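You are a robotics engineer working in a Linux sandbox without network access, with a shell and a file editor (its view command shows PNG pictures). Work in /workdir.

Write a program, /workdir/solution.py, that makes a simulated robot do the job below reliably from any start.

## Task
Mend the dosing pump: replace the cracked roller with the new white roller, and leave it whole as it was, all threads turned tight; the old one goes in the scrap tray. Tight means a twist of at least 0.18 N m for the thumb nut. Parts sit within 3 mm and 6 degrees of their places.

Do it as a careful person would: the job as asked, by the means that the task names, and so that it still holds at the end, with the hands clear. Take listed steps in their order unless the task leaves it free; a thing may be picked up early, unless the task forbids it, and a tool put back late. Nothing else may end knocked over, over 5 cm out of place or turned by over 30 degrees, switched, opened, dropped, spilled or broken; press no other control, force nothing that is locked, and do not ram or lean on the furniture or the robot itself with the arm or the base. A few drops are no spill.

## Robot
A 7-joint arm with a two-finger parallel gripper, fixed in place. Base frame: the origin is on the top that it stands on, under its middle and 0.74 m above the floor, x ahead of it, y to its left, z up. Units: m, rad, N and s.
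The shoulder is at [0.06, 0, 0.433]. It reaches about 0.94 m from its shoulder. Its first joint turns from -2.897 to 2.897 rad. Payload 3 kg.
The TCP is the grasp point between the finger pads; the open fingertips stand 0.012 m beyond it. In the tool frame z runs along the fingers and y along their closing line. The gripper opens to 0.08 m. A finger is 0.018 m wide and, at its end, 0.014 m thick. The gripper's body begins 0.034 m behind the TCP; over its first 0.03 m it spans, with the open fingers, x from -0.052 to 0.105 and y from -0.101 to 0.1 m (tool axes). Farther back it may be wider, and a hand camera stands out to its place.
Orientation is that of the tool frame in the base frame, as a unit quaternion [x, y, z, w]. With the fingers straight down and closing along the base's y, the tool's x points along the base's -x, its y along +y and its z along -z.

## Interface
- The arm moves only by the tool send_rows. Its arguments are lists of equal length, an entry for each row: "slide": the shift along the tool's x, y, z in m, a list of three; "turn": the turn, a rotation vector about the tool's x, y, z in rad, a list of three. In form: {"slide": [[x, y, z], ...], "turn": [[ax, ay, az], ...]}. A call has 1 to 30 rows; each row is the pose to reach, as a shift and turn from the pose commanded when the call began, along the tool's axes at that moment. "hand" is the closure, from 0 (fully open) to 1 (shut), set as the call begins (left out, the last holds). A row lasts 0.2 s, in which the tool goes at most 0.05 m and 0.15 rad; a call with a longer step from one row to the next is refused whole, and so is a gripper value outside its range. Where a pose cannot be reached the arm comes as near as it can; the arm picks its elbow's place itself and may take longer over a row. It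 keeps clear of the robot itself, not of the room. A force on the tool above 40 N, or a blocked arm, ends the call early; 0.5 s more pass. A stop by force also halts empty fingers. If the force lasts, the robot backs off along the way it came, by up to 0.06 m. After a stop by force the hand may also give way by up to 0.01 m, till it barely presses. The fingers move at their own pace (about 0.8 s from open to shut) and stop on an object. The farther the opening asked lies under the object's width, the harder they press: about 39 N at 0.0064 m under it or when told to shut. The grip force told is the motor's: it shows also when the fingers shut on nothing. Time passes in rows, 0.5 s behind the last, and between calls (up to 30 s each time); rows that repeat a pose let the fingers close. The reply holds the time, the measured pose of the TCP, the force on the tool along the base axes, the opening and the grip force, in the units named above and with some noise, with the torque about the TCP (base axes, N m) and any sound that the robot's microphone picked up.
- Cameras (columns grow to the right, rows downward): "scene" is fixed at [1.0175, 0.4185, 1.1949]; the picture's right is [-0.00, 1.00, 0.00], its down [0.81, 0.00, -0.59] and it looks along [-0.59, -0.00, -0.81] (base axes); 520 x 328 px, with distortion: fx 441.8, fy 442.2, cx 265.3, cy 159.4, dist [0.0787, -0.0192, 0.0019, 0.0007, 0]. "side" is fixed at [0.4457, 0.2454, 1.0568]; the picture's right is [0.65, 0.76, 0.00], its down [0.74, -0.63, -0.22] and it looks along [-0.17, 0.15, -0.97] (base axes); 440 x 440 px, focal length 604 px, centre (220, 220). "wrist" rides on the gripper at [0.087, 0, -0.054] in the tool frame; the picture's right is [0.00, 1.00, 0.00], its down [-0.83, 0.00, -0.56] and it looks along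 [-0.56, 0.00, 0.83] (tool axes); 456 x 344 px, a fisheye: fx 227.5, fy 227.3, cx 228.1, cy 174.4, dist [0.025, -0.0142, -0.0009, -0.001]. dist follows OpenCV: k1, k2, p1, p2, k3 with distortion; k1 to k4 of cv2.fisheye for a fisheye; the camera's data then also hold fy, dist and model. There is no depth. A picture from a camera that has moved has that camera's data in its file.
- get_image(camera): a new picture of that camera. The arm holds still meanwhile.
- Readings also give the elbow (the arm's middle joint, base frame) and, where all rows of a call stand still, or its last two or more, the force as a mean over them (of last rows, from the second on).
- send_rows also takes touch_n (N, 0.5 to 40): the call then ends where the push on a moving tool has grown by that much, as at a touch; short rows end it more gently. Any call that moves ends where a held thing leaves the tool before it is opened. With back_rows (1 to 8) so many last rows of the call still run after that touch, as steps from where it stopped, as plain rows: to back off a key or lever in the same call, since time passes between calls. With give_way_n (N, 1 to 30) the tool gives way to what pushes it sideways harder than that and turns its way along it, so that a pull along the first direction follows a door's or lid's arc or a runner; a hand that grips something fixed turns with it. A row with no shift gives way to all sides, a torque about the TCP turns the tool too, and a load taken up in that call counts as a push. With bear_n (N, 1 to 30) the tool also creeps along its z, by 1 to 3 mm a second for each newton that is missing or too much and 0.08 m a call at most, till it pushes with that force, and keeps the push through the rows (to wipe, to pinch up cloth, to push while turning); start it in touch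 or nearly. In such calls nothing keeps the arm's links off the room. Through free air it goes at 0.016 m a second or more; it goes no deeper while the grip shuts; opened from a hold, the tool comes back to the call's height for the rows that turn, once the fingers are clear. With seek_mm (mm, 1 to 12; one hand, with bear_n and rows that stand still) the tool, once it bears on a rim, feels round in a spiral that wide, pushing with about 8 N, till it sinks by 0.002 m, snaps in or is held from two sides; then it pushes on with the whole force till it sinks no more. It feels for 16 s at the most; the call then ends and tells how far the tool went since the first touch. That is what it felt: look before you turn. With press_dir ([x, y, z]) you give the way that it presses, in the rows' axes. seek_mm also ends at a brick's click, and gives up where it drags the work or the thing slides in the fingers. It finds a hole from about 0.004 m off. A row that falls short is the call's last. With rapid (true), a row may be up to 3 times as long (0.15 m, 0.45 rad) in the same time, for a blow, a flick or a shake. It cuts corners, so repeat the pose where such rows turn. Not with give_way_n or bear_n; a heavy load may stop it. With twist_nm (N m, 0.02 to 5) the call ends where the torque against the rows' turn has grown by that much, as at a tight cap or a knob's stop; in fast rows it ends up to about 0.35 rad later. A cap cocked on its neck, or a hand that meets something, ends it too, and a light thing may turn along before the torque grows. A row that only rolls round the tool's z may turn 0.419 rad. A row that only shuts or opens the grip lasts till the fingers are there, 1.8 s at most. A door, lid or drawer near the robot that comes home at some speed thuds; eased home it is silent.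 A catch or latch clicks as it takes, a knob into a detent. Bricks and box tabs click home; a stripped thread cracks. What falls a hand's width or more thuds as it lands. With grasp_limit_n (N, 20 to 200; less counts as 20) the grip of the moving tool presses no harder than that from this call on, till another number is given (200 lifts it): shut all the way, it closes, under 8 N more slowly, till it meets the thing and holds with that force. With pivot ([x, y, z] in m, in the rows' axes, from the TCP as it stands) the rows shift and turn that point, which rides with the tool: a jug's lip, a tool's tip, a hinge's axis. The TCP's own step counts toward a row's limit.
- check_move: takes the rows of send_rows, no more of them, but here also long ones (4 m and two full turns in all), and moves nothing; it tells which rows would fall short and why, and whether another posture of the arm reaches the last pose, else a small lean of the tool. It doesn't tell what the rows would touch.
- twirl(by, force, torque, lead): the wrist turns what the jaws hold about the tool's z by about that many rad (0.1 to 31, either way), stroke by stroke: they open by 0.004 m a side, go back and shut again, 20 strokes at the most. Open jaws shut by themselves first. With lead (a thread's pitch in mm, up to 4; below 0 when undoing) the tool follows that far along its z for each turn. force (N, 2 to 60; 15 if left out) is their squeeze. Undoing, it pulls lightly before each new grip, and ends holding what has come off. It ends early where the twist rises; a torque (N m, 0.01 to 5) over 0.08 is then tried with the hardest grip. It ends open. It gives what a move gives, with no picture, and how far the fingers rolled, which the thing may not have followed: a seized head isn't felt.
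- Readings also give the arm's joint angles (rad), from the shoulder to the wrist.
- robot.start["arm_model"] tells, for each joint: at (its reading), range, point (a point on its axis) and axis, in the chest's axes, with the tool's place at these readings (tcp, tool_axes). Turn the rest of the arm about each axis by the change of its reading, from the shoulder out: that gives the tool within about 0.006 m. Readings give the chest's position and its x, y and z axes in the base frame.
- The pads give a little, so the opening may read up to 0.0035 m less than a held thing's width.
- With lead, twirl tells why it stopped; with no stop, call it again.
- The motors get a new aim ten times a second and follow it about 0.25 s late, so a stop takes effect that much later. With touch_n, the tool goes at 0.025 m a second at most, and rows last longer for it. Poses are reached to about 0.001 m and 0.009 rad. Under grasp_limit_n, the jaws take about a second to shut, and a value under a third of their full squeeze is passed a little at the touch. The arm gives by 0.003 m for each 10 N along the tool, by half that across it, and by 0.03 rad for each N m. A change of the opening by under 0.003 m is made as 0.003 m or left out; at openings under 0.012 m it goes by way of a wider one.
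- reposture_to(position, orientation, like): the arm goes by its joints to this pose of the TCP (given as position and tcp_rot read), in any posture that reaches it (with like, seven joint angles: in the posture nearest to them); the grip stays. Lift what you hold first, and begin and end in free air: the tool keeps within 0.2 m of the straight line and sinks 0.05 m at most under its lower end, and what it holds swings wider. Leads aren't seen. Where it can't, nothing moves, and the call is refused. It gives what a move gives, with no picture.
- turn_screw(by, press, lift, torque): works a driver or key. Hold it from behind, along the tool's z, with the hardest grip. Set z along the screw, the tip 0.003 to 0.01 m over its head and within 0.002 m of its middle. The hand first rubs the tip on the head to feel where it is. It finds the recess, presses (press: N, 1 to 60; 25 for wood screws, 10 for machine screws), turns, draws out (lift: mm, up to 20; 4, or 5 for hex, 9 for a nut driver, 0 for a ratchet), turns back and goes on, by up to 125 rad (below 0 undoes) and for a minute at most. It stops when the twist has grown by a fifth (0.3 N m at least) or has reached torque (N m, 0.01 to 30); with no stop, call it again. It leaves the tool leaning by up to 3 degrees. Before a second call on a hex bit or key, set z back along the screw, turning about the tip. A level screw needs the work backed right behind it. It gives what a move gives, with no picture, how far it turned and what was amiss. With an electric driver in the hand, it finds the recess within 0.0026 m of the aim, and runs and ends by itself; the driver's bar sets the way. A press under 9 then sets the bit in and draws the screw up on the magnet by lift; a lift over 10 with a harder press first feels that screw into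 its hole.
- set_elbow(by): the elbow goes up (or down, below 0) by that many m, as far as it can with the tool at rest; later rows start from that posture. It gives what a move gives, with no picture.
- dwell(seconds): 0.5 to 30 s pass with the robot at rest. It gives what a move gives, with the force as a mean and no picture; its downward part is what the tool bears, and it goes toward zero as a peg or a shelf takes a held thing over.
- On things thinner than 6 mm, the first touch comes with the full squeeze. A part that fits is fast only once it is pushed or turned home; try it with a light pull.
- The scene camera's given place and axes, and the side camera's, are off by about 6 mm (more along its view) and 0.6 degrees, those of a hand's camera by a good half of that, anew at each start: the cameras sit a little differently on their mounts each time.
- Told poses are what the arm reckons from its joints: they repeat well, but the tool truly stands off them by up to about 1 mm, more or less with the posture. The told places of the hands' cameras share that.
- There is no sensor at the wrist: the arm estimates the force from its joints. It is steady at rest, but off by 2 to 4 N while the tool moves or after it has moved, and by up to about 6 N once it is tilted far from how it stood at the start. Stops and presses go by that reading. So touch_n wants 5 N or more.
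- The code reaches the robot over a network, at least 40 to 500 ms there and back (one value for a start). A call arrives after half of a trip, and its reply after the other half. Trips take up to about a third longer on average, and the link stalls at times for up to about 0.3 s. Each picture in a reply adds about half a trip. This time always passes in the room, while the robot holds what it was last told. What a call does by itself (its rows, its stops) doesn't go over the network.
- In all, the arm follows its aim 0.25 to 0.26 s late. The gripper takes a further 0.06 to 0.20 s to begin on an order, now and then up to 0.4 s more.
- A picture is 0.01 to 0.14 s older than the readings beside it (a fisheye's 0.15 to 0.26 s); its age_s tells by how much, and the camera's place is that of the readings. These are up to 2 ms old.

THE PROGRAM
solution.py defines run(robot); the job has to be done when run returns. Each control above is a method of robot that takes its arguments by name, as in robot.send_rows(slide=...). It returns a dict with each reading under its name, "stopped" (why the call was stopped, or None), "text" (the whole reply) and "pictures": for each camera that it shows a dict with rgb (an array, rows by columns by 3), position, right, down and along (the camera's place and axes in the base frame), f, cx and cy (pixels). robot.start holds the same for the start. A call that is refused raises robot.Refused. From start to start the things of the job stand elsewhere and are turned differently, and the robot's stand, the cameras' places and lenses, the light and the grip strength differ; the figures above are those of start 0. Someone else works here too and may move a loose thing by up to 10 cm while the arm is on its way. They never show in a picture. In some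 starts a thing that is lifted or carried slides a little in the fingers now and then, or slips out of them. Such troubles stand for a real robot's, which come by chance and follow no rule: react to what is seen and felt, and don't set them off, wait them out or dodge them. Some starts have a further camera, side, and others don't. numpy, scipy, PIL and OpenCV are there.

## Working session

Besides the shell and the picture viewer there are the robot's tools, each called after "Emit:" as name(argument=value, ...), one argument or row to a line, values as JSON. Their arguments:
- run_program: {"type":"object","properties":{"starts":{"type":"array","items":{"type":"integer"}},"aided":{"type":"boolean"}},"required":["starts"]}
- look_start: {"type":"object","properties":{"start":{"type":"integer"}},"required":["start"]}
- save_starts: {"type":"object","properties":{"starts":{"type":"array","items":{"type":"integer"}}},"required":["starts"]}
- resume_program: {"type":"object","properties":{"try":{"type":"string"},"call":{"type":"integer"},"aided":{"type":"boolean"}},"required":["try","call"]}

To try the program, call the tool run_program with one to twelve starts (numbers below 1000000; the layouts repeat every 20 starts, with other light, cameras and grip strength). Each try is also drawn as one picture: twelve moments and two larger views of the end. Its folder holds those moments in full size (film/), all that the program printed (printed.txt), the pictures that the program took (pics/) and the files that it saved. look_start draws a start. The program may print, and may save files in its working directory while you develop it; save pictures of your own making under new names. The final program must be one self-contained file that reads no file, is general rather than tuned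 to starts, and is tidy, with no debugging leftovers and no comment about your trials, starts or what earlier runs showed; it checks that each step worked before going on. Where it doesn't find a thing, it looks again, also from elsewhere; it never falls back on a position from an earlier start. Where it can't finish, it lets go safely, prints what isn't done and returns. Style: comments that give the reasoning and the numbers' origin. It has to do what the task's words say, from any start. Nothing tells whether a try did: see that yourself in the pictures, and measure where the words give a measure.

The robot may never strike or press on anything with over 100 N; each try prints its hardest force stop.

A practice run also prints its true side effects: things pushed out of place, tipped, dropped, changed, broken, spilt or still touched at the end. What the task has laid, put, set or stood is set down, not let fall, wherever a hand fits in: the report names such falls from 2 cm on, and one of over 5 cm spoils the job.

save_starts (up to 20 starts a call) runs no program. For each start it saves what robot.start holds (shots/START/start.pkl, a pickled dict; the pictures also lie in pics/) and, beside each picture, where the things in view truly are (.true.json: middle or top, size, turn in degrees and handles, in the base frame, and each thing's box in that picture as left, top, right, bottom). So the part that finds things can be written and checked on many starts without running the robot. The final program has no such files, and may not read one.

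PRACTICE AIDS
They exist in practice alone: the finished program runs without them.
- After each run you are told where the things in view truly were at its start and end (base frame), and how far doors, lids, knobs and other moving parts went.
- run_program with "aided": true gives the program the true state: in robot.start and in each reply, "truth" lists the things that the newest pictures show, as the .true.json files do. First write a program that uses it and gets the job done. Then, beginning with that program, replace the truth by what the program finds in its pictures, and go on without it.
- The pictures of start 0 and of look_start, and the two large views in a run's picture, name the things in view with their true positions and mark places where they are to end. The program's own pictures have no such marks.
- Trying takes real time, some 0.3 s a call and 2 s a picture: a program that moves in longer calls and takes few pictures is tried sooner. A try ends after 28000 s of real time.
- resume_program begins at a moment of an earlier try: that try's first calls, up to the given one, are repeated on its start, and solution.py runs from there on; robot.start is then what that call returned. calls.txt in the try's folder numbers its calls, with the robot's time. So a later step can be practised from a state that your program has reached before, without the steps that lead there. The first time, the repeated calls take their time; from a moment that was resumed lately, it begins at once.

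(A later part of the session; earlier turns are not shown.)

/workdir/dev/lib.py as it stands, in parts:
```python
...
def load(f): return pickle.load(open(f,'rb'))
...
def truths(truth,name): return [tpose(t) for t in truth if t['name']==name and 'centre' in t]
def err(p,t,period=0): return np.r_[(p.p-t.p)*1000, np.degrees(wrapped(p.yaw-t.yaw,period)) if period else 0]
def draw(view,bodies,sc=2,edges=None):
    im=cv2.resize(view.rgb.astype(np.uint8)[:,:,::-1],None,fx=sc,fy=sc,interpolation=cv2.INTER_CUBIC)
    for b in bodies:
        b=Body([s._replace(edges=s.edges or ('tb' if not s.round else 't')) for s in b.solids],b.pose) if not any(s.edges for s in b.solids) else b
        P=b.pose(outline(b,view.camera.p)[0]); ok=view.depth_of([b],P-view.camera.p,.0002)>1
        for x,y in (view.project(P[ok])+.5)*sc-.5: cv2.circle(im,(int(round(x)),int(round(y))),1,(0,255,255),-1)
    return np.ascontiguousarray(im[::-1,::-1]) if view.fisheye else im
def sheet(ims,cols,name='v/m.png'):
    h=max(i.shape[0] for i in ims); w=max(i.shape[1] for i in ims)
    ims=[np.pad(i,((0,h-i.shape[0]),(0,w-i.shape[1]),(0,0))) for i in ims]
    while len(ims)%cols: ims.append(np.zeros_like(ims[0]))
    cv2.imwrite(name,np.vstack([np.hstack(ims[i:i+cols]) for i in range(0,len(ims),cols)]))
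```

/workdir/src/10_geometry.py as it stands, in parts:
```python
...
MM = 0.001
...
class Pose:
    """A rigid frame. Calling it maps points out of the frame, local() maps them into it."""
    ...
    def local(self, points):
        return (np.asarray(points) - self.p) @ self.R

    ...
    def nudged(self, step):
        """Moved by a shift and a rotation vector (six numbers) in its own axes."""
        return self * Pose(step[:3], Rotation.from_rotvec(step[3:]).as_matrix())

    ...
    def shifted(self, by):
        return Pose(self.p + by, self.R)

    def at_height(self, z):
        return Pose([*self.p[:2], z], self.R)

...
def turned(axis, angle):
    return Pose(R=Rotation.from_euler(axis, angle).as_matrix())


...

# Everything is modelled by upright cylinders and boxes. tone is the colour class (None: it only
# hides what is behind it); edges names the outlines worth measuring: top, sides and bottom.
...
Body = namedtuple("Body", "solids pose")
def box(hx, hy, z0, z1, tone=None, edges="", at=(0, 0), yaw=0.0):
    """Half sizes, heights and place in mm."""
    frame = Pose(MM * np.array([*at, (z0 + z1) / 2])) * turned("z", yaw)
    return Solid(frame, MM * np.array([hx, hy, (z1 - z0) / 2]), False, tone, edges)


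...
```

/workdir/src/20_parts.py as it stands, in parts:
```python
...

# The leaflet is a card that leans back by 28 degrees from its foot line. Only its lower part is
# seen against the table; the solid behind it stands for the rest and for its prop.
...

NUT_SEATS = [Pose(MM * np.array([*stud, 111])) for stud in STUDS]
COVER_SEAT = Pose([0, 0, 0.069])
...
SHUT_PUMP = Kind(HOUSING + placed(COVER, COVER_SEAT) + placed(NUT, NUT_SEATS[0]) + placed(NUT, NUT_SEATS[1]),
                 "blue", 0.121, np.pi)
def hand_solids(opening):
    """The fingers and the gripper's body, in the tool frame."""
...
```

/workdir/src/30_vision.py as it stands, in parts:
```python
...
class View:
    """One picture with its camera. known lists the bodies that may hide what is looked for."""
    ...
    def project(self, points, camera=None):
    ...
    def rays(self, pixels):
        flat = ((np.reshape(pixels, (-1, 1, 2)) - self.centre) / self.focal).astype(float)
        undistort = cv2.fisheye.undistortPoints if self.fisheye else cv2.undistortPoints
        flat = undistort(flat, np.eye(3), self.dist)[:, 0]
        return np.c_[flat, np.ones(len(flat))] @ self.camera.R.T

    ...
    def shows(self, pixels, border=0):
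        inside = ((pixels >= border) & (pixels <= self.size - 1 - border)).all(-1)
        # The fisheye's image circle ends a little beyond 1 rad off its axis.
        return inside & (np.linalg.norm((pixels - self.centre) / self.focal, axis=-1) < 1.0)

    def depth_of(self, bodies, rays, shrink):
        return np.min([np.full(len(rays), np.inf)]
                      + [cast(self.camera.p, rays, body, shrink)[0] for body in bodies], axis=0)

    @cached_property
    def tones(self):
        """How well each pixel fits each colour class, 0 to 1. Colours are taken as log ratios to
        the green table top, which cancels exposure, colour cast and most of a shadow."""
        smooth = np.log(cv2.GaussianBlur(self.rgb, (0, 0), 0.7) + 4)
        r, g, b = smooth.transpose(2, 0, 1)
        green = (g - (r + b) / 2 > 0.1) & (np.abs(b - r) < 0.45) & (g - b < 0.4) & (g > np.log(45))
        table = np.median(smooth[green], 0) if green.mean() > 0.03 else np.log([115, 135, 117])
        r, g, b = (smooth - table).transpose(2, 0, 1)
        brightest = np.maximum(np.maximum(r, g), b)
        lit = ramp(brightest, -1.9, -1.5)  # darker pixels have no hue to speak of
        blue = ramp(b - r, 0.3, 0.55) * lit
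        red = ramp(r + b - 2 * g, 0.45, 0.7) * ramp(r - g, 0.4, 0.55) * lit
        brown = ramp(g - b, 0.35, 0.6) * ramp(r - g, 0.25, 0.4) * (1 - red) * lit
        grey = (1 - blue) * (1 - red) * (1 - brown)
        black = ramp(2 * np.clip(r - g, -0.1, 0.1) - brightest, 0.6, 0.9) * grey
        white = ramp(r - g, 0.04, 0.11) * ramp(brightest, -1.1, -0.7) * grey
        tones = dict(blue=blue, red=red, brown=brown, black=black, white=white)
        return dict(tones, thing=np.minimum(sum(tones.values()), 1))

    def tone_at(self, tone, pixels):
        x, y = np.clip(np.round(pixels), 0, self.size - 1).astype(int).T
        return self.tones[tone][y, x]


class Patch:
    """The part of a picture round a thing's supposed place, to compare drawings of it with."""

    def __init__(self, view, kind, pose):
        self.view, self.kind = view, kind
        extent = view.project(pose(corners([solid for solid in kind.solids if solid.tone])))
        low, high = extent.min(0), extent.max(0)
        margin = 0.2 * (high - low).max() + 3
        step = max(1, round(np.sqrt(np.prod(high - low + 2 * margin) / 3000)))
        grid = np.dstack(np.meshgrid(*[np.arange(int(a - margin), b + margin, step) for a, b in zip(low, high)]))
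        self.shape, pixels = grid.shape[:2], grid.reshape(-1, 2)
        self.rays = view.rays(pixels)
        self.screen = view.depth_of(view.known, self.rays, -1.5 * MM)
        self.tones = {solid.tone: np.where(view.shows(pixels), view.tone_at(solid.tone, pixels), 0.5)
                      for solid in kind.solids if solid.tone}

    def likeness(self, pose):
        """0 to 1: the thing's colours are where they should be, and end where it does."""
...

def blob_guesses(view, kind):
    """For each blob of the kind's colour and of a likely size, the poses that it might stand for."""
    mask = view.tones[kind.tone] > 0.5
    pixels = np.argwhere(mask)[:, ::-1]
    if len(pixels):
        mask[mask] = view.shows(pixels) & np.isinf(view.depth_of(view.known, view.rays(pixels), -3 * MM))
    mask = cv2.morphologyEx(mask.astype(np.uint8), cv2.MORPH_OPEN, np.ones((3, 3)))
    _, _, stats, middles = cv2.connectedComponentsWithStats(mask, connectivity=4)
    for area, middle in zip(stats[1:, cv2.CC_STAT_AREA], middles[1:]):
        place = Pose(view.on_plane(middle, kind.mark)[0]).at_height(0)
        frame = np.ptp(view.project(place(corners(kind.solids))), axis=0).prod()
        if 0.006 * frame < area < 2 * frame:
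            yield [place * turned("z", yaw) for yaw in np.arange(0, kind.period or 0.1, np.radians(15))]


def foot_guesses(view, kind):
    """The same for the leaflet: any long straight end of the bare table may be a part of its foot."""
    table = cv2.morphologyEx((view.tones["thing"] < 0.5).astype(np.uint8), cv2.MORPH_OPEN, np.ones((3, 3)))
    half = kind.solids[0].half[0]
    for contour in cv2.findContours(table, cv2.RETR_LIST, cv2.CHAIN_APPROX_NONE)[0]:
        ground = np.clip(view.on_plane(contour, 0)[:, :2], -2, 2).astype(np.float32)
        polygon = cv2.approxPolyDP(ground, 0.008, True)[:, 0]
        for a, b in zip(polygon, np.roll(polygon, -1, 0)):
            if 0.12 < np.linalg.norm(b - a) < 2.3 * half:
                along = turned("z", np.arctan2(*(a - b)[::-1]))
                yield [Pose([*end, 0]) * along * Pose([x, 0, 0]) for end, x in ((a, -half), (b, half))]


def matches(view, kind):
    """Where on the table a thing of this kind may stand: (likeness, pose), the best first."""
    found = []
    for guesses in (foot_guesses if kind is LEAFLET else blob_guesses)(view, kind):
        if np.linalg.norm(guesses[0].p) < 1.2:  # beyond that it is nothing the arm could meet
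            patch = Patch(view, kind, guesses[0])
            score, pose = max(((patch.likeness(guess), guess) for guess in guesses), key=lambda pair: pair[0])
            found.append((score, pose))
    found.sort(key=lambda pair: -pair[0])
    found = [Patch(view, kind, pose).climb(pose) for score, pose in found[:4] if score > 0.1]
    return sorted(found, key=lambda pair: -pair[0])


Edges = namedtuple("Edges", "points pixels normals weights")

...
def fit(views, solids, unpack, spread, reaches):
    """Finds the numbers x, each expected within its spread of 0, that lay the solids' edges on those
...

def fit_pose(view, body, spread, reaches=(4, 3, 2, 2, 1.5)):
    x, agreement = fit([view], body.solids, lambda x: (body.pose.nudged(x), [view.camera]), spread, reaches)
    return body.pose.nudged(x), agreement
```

```bash
cd /workdir && python - <<'E'
s=open('src/20_parts.py').read()
a=s.index('# The leaflet is a card'); b=s.index('NUT_SEATS')
s=s[:a]+'''# The leaflet is an A3 card that leans back by 28 degrees from its foot line, on a prop like it.
LEANING = turned("x", np.radians(90 - 28))
LEAFLET = [solid._replace(frame=LEANING * solid.frame)
           for solid in (box(210, 149, -2, 0, "white", "t", (0, 149)), box(210, 100, -150, -2, at=(0, 100)))]

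'''+s[b:]
open('src/20_parts.py','w').write(s)
s=open('src/30_vision.py').read()
s=s.replace('''        self.screen = view.depth_of(view.known, self.rays, -1.5 * MM)
        self.tones = {solid.tone: np.where(view.shows(pixels), view.tone_at(solid.tone, pixels), 0.5)
                      for solid in kind.solids if solid.tone}
''','''        self.screen = np.where(view.shows(pixels), view.depth_of(view.known, self.rays, -1.5 * MM), 0)
        self.tones = {solid.tone: view.sample(view.tones[solid.tone], pixels) for solid in kind.solids if solid.tone}
''')
a=s.index('    def tone_at'); b=s.index('class Patch')
s=s[:a]+'''    @cached_property
    def unexplained(self):
        """The pixels that show none of the known bodies, reckoned at half the resolution."""
        pixels = np.dstack(np.meshgrid(*[np.arange(0.5, n, 2) for n in self.size]))
        bare = np.isinf(self.depth_of(self.known, self.rays(pixels), -3 * MM)).reshape(pixels.shape[:2])
        return np.kron(bare & self.shows(pixels), np.ones((2, 2), bool))[:self.size[1], :self.size[0]]

    def sample(self, image, pixels):
        at = np.clip(np.round(pixels), 0, self.size - 1).astype(int)
        return image[at[..., 1], at[..., 0]]


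def share(views, tone, points):
    """For each row of points: how much of it the views show in that tone, 0.5 if they don't show it."""
    fitting, count = 0.05, 0.1
    for view in views:
        pixels = view.project(points)
        seen = view.shows(pixels) & view.sample(view.unexplained, pixels)
        fitting, count = fitting + (seen * view.sample(view.tones[tone], pixels)).sum(-1), count + seen.sum(-1)
    return fitting / count


'''+s[b:]
s=s.replace("return dict(tones, thing=np.minimum(sum(tones.values()), 1))","return dict(tones, table=np.maximum(1 - sum(tones.values()), 0))")
s=s.replace('''    mask = view.tones[kind.tone] > 0.5
    pixels = np.argwhere(mask)[:, ::-1]
    if len(pixels):
        mask[mask] = view.shows(pixels) & np.isinf(view.depth_of(view.known, view.rays(pixels), -3 * MM))
''','''    mask = (view.tones[kind.tone] > 0.5) & view.unexplained
''')
a=s.index('def foot_guesses'); b=s.index('def matches')
s=s[:a]+s[b:]
s=s.replace("(foot_guesses if kind is LEAFLET else blob_guesses)(view, kind)","blob_guesses(view, kind)")
s=s.replace('''Edges = namedtuple(''','''def find_leaflet(views, near):
    """Tries all places round a point for white paper with bare table before it and on both sides."""
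    t = np.linspace(0, 1, 8)[:, None]
    foot = np.array([-0.19, 0, 0]) + t * [0.38, 0, 0]
    marks = [("white", LEANING(foot + [0, 0.01, 0])), ("table", foot - [0, 0.012, 0])]
    marks += [(tone, LEANING([side * x, 0.01, 0] + t * [0, 0.08, 0]))
              for tone, x in (("table", 0.225), ("white", 0.2)) for side in (-1, 1)]
    best, pose = 0.2, None
    for yaw in np.radians(np.arange(0, 360, 3)):
        places = table_grid(near, 0.45, 0.01)
        scores = np.ones(len(places))
        for tone, points in marks:
            scores = scores * share(views, tone, places[:, None] + turned("z", yaw)(points))
            places, scores = places[scores > best], scores[scores > best]
        if len(places):
            best, pose = scores.max(), Pose(places[scores.argmax()]) * turned("z", yaw)
    return pose and fit_pose(views, Body(LEAFLET, pose), ON_TABLE, (8, 6, 4, 3))[0]


Edges = namedtuple(''')
s=s.replace('''def fit_pose(view, body, spread, reaches=(4, 3, 2, 2, 1.5)):
    x, agreement = fit([view], body.solids, lambda x: (body.pose.nudged(x), [view.camera]), spread, reaches)
''','''ON_TABLE = [0.005, 0.005, 0, 0, 0, 0.1]  # the spread for a thing that may only slide and turn


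def fit_pose(views, body, spread, reaches=(4, 3, 2, 2, 1.5)):
    cameras = [view.camera for view in views]
    x, agreement = fit(views, body.solids, lambda x: (body.pose.nudged(x), cameras), spread, reaches)
''')
open('src/30_vision.py','w').write(s)
s=open('src/10_geometry.py').read()
s=s.replace('''# Everything is modelled''','''def table_grid(middle, half, step):
    steps = np.arange(-half, half + step / 2, step)
    return np.stack(np.meshgrid(middle[0] + steps, middle[1] + steps, [0.0]), -1).reshape(-1, 3)


# Everything is modelled''')
open('src/10_geometry.py','w').write(s)
E
cat > dev/t_leaf.py <<'E'
exec(open('dev/lib.py').read())
ims=[]
for s in (102,104,107,108,109,110,111,113,115,119):
    P=[load(f'runs/010_start{s}/v{i}.pkl') for i in range(7)]
    tr=P[0]['truth']+P[2]['truth']+P[1]['truth']; T=truths(tr,'pump cover')[0].at_height(0)
    hand=lambda p: Body(hand_solids(p['w']),Pose(p['tcp'],p['R']))
    V=[View(p,known=[hand(p),Body(SHUT_PUMP.solids,T)]) for p in P]
    TT=truths(tr,'pump leaflet')[0]*Pose([0,-.0965,0]); out=str(s)
    for idx in ([0],[2],[0,2],[0,3]):
        t0=time.time(); q=find_leaflet([V[i] for i in idx],T.p)
        out+=f' | '+(' '.join(f'{x:3.0f}' for x in [*TT.local(q.p)[:2]*1000,err(q,TT,6.283)[3]]) if q else ' '*11)+f' {time.time()-t0:.1f}s'
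    print(out)
E
python dev/t_leaf.py
```

```text
102 |   4   5  -0 1.4s |   3   4  -0 1.6s |   3   4  -0 2.8s |   4   6   0 2.7s
104 |   5  12   1 1.4s |   5   9   1 1.5s |   5  10   1 2.7s |   5  12   1 2.7s
107 |   2  -2   1 1.5s |  -0  -6   0 1.9s |   0  -6   0 3.1s |   3  -2   1 2.7s
108 |   2   2   0 1.4s |   0   0   0 1.4s |   2   1   0 2.2s |   2   3   0 2.3s
109 |   3   8   0 1.3s |   0   3   1 1.4s |   2   4   1 2.4s |   4   8   0 2.5s
110 |  -2   7   0 1.6s |  -1   3   0 1.3s |  -1   4   0 2.3s |  -2   7   0 2.5s
111 |   1  -0  -0 2.0s |   2  -0  -0 2.4s |   1  -0  -0 3.7s |   0  -0  -0 3.6s
113 |   8   8   1 1.4s |   6   4  -0 1.5s |   6   4  -0 2.5s |   8   8   1 2.5s
115 |  -3  -2   0 1.3s |  -3  -2   0 1.3s |  -3  -2   0 2.4s |  -3  -1   0 2.4s
119 |   4   4  -0 1.9s |   2   1  -0 2.4s |   3   1  -0 3.5s |   5   4  -0 3.0s
```

```bash
cd /workdir && cat > dev/t_parts.py <<'E'
exec(open('dev/lib.py').read())
pump0 = Pose([0.17324, 0.42073, 0])*turned('z', np.pi / 4); mount=Pose().nudged(np.array([-.74,-3.28,.02,2.2,2,3.1])/1000)
K={'thumb nut':NUT,'pump cover':COVER,'roller spider':SPIDER,'white roller':NEW_ROLLER,'cracked roller':OLD_ROLLER}
hand=lambda p: Body(hand_solids(p['w']),Pose(p['tcp'],p['R']))
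leaf=None; ims=[]
for f in ['005_start0/'+x for x in 's0 c5 s8 s9 s10'.split()]+['006_start0/'+x for x in 'k2 w0 w1 c6'.split()]+['004_start0/set0','004_start0/set1']:
    p=load(f'runs/{f}.pkl'); leaf=leaf or truths(p['truth'],'pump leaflet')[0]*Pose([0,-.0965,0])
    v=View(p,mount,[hand(p),Body(SHUT_PUMP.solids,pump0),Body(LEAFLET,leaf)]); out=f[-8:]; B=[]
    for name,kind in K.items():
        TT=[t for t in truths(p['truth'],name) if t.p[2]<.01]
        for sc,q in matches(v,kind):
            if sc<.3: continue
            q2,ag=fit_pose([v],Body(kind.solids,q),ON_TABLE,(3,2,1.5,1.5))
            T=min(TT,key=lambda t:np.linalg.norm(t.p-q.p),default=None)
            if T and np.linalg.norm(T.p-q.p)<.015: out+=f'\n    {name} {sc:.2f} {err(q,T,kind.period)[[0,1,3]]} {err(q2,T,kind.period)[[0,1,3]]} {ag:.2f}'; B.append(Body(kind.solids,q2))
            else: out+=f'\n    BAD {name} {sc:.2f} {ag:.2f}'
    print(out); ims.append(draw(v,B,1))
sheet(ims,4)
ims=[]
for f,name in [('004_start0/off0','thumb nut'),('004_start0/lift0','thumb nut'),('006_start0/on0','thumb nut'),('005_start0/c1','pump cover'),('005_start0/c3','pump cover'),('005_start0/s6','roller spider'),('005_start0/s7','roller spider'),('005_start0/s8','roller spider'),('006_start0/k2','cracked roller'),('006_start0/w2','white roller'),('006_start0/w3','white roller'),('006_start0/w4','white roller')]:
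    p=load(f'runs/{f}.pkl'); v=View(p,mount,[hand(p)]); kind=K[name]; tool=hand(p).pose
    T=min(truths(p['truth'],name),key=lambda t:np.linalg.norm(t.p-tool.p))
    R=[]
    for d in ([0,0,0],[.0012,0,0],[-.0012,0,0],[0,0,.0012],[0,0,-.0012]):
        q,ag=fit_pose([v],Body(kind.solids,T.shifted(tool.R@d)),[.002,.002,.002,.02,.02,.02],(5,4,3,2,2,1.5)); R.append(np.r_[tool.local(q.p)*1000,ag])
    print(f[-8:],name,'true',tool.local(T.p)*1000,'fit',R[0],'sd',np.std(R,0),'like %.2f'%Patch(v,kind,q).likeness(q))
    ims.append(draw(v,[Body(kind.solids,q),Body([s._replace(edges='tb') for s in hand(p).solids],tool)],3)[60:480,460:910])
sheet(ims,4,'v/m2.png')
E
python dev/t_parts.py
```

```text
tart0/s0
    BAD roller spider 0.34 0.33
    white roller 0.90 [0.05 1.24 0.  ] [-0.56 -0.08  0.  ] 0.66
    BAD white roller 0.77 0.62
    BAD white roller 0.51 0.57
tart0/c5
    thumb nut 0.52 [6.2  2.87 0.  ] [ 1.95 -0.31  0.  ] 0.79
    pump cover 0.85 [1.32 0.45 0.  ] [ 0.44 -0.55 -0.02] 0.77
    BAD pump cover 0.42 0.61
    BAD pump cover 0.41 0.58
    BAD roller spider 0.52 0.50
    white roller 0.86 [-1.4   2.05  0.  ] [-0.2   1.57  0.  ] 0.64
    BAD white roller 0.49 0.57
    BAD white roller 0.44 0.76
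    BAD white roller 0.30 0.57
tart0/s8
    thumb nut 0.92 [ 0.5 -0.8  0. ] [ 0.93 -0.23  0.  ] 0.82
    thumb nut 0.92 [0.71 0.5  0.  ] [0.9  0.17 0.  ] 0.76
    BAD thumb nut 0.56 0.33
    BAD thumb nut 0.30 0.37
    pump cover 0.88 [ 0.73 -0.08  0.  ] [ 1.07  0.02 -0.1 ] 0.88
    BAD pump cover 0.62 0.60
    BAD pump cover 0.41 0.79
    BAD roller spider 0.55 0.69
    BAD roller spider 0.51 0.66
    BAD roller spider 0.48 0.63
    BAD roller spider 0.37 0.66
    white roller 0.89 [1.01 0.86 0.  ] [ 1.27 -1.6   0.  ] 0.82
    BAD white roller 0.32 0.00
tart0/s9
    thumb nut 0.91 [-0.17 -0.2   0.  ] [-0.18 -0.43  0.  ] 0.82
    thumb nut 0.87 [-0.88 -2.01  0.  ] [-0.18 -1.24  0.  ] 0.81
    BAD thumb nut 0.61 0.39
    BAD thumb nut 0.53 0.72
    pump cover 0.91 [-0.02 -1.98 -1.43] [-0.18 -0.48  0.29] 0.84
    BAD pump cover 0.42 0.56
    roller spider 0.83 [-0.01 -0.34  1.43] [ 0.35 -0.29 -0.38] 0.79
    BAD roller spider 0.51 0.67
    BAD roller spider 0.50 0.59
    BAD roller spider 0.48 0.72
    BAD white roller 0.31 0.63
art0/s10
    thumb nut 0.92 [-0.85 -0.09  0.  ] [-0.97 -0.06  0.  ] 0.82
    thumb nut 0.89 [-2.17 -1.33  0.  ] [-1.82 -0.88  0.  ] 0.80
    BAD thumb nut 0.50 0.65
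    BAD thumb nut 0.39 0.40
    roller spider 0.73 [-0.25 -0.56  0.  ] [-0.45 -0.28 -0.09] 0.69
    BAD roller spider 0.49 0.57
    BAD roller spider 0.48 0.68
    BAD white roller 0.53 0.68
    BAD white roller 0.52 0.55
    BAD white roller 0.47 0.40
tart0/k2
    BAD thumb nut 0.58 0.56
    thumb nut 0.50 [-0.34  4.68  0.  ] [0.22 5.3  0.  ] 0.69
    thumb nut 0.50 [-0.13  4.76  0.  ] [0.23 5.25 0.  ] 0.68
    thumb nut 0.40 [-2.72  6.96  0.  ] [-2.94  5.14  0.  ] 0.65
    BAD pump cover 0.35 0.52
    roller spider 0.71 [0.37 0.32 2.19] [ 0.15 -0.09 -0.1 ] 0.85
    white roller 0.91 [-0.88  0.39  0.  ] [-0.73 -0.34  0.  ] 0.71
    BAD white roller 0.51 0.55
    BAD white roller 0.49 0.58
    BAD white roller 0.47 0.50
tart0/w0
    white roller 0.90 [-1.52  0.62  0.  ] [-1.39  0.6   0.  ] 0.81
tart0/w1
    white roller 0.96 [-1.26  1.17  0.  ] [-0.62  0.56  0.  ] 0.77
tart0/c6
    BAD thumb nut 0.38 0.23
    BAD thumb nut 0.36 0.23
    BAD roller spider 0.33 0.67
    BAD white roller 0.49 0.62
    BAD white roller 0.32 0.66
rt0/set0
    BAD roller spider 0.38 0.60
rt0/set1
    BAD roller spider 0.40 0.58
rt0/off0 thumb nut true [ 0.61 -0.17 15.6 ] fit [ 0.67 -0.11 15.52  0.56] sd [0.45 0.06 0.23 0.02] like 0.80
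t0/lift0 thumb nut true [ 0.24  0.33 14.9 ] fit [ 0.48  0.12 15.14  0.61] sd [0.43 0.05 0.23 0.01] like 0.89
art0/on0 thumb nut true [ 0.4   0.41 14.9 ] fit [-0.11 -0.2  15.23  0.66] sd [0.34 0.02 0.18 0.02] like 0.76
tart0/c1 pump cover true [-1.15 -0.71 58.5 ] fit [-0.69 -0.54 58.07  0.66] sd [0.08 0.   0.01 0.01] like 0.70
tart0/c3 pump cover true [-0.8  -0.22 59.  ] fit [-1.94 -0.31 58.37  0.72] sd [0.23 0.1  0.15 0.03] like 0.76
tart0/s6 roller spider true [-0.59 -0.25 19.7 ] fit [-0.22  0.28 19.93  0.6 ] sd [0.35 0.09 0.12 0.06] like 0.72
tart0/s7 roller spider true [-0.11 -0.22 20.2 ] fit [-0.42 -0.2  20.02  0.64] sd [0.04 0.   0.04 0.01] like 0.69
tart0/s8 roller spider true [ 0.12 -1.1  19.2 ] fit [-0.4  -0.65 18.95  0.56] sd [0.14 0.05 0.45 0.04] like 0.83
tart0/k2 cracked roller true [-1.   -0.13 25.89] fit [-2.25 -0.44 26.72  0.72] sd [0.2  0.   0.15 0.  ] like 0.79
tart0/w2 white roller true [-0.43 -0.27 25.1 ] fit [-1.56 -0.07 24.88  0.75] sd [0.22 0.   0.15 0.01] like 0.93
tart0/w3 white roller true [-0.29 -0.13 25.  ] fit [-1.58 -0.04 25.17  0.77] sd [0.09 0.01 0.08 0.01] like 0.67
tart0/w4 white roller true [-1.21  0.23 25.3 ] fit [-2.61  0.24 25.66  0.74] sd [0.44 0.02 0.25 0.01] like 0.53
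```

View /workdir/v/m2.png

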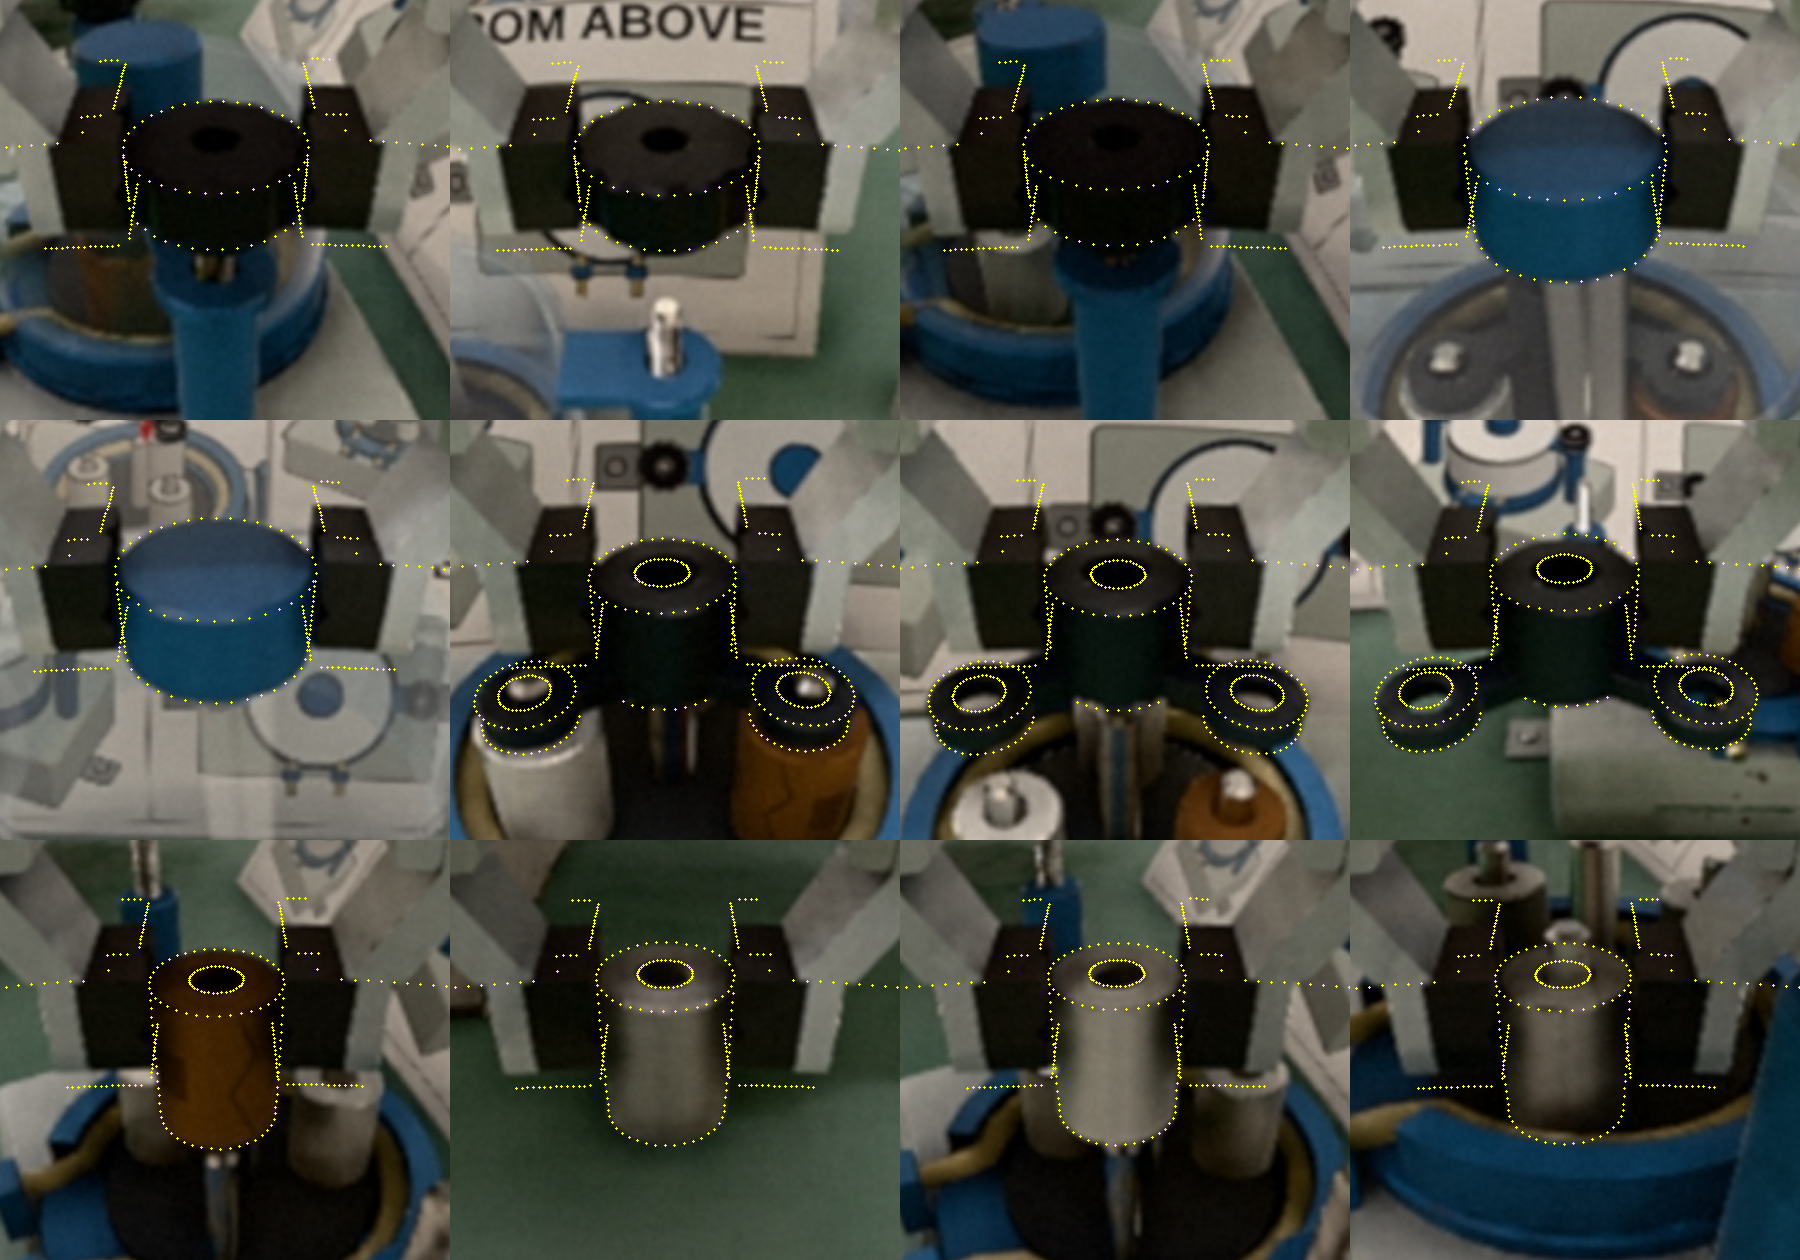

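```bash
cd /workdir
cat > /tmp/t.py <<'E'
exec(open('dev/lib.py').read())
ims=[]
B=Body([box(165,165,75,100,None,'tb',at=(30,0))],Pose())
for s,c in ((1,'wrist'),(4,'wrist'),(6,'wrist'),(1,'scene'),(4,'scene'),(15,'scene')):
    d=load(f'shots/{s}/start.pkl'); ims.append(draw(View(d['pictures'][c]),[B],1.3))
sheet(ims,3)
E
python /tmp/t.py; sed -n '/^def run/,$p' runs/006_start0/solution.py | tail -50
```

```text
def run(robot):
    a = Arm.__new__(Arm); a.r = robot; a.take(robot.dwell(seconds=0.5)); a.sync()
    C = np.array([0.17324, 0.42073, 0]); yaw = np.radians(45)
    u = np.array([np.cos(yaw), np.sin(yaw), 0]); v = np.array([-u[1], u[0], 0]); z = Z
    psi = yaw + np.pi / 2; D = down(psi)
    P = C - 0.13 * v - 0.07 * u
    r = robot.check_move(slide=[(a.cR.T @ (P + h * z - a.cp)).tolist() for h in (0.15, 0.08, 0.02)], turn=[[0, 0, 0]] * 3)
    print({k: x for k, x in r.items() if k != 'truth'})
    r = robot.check_move(slide=[(a.cR.T @ (C + h * z - a.cp)).tolist() for h in (0.15, 0.08, 0.02)], turn=[[0, 0, 0]] * 3)
    print({k: x for k, x in r.items() if k != 'truth'})
    K = C + 0.024 * (np.cos(np.pi / 6) * u - 0.5 * v); E = down(psi + np.radians(70))
    a.go(K + 0.16 * z, E, hand=0.62); a.pic('k0')
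    a.go(K + 0.086 * z, E, touch_n=6, say='down'); a.pic('k1'); a.hand(0, say='shut')
    a.go(K + 0.13 * z, step=0.004, touch_n=25, say='up'); a.pic('k2', show='cracked roller')
    a.go(K + 0.18 * z)
    T = np.array([0.427, 0.557, 0])
    a.go(T + 0.18 * z, D); a.go(T + 0.05 * z); a.pic('k3'); a.go(T + 0.02 * z, step=0.002, touch_n=5, say='set'); a.hand(0.035); a.go(T + 0.1 * z); a.pic('k4', show='cracked roller')
    a.go(T + 0.18 * z); a.go(K + 0.18 * z); a.hand(0.08); a.go(K + 0.125 * z); a.pic('p0')
    a.go(K + 0.125 * z, down(psi, -0.6)); a.pic('p1'); a.go(K + 0.18 * z, D)
    W = np.array([0.24, 0.587, 0]); 
    a.go(W + 0.18 * z, hand=0.55); a.go(W + 0.07 * z); a.pic('w0'); a.go(W + 0.026 * z, touch_n=6, say='down'); a.pic('w1'); a.hand(0, say='shut'); a.pic('w2')
    a.go(W + 0.18 * z); a.go(K + 0.18 * z, E); a.go(K + 0.127 * z, say='over'); a.pic('w3', show='white roller')
    a.go(K + 0.083 * z, step=0.002, touch_n=6, say='in'); a.pic('w4', show='white roller'); a.hand(0.03); a.go(K + 0.18 * z); a.go(C + 0.18 * z, D); a.pic('w5', show='white roller')
    P = C - 0.22 * v + 0.03 * u
    a.go(P + 0.18 * z, hand=0.45); a.go(P + 0.0585 * z, say='down'); a.hand(0, say='shut'); a.go(P + 0.21 * z); a.go(C + 0.21 * z)
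    a.go(C + 0.152 * z, touch_n=6, say='over'); a.pic('c6', show='pump cover'); a.go(C + 0.124 * z, step=0.002, touch_n=6, say='in'); a.hand(0.045); a.go(C + 0.18 * z); a.pic('c7', show='pump cover')
    for k, sg in enumerate((1, -1)):
        P = C - 0.13 * v + (0.05 if k == 0 else 0.0) * u; N = C + sg * 0.066 * u
        a.go(P + 0.18 * z, D, hand=0.55); a.go(P + 0.0155 * z, say='down'); a.hand(0, say='shut'); a.go(P + 0.18 * z); a.go(N + 0.18 * z, down(psi + 1.3))
        a.go(N + 0.146 * z, say='over'); a.go(N + 0.125 * z, step=0.001, touch_n=6, say='on'); a.pic(f'on{k}', show='thumb nut')
        h = a.p[2]
        for i in range(14):
            h -= 2.6 / 6.283 * 0.001
            a.go(N + h * z, down(psi - 1.3), ang=0.3, say='turn' if i in (0, 1, 12, 13) else None)
            if i == 1:
                a.go(N + (h + 0.003) * z, step=0.001, say=f'pull {i}'); a.go(N + h * z)
            a.hand(0.036); a.go(N + h * z, down(psi + 1.3), ang=0.4); a.hand(0)
        a.pic(f'nearly{k}', show='thumb nut')
        if k == 0:
            for i in range(1, 27): a.go(N + h * z, down(psi + 1.3 - 0.1 * i), say='tight')
            a.pic(f'tight{k}', show='thumb nut')
        else:
            for i in range(3):
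                a.take(robot.twirl(by=1.5, force=20, torque=0.3, lead=1.0), 'twirl'); a.sync()
            a.pic(f'tight{k}', show='thumb nut')
        a.hand(0.04); a.go(N + 0.18 * z)
```

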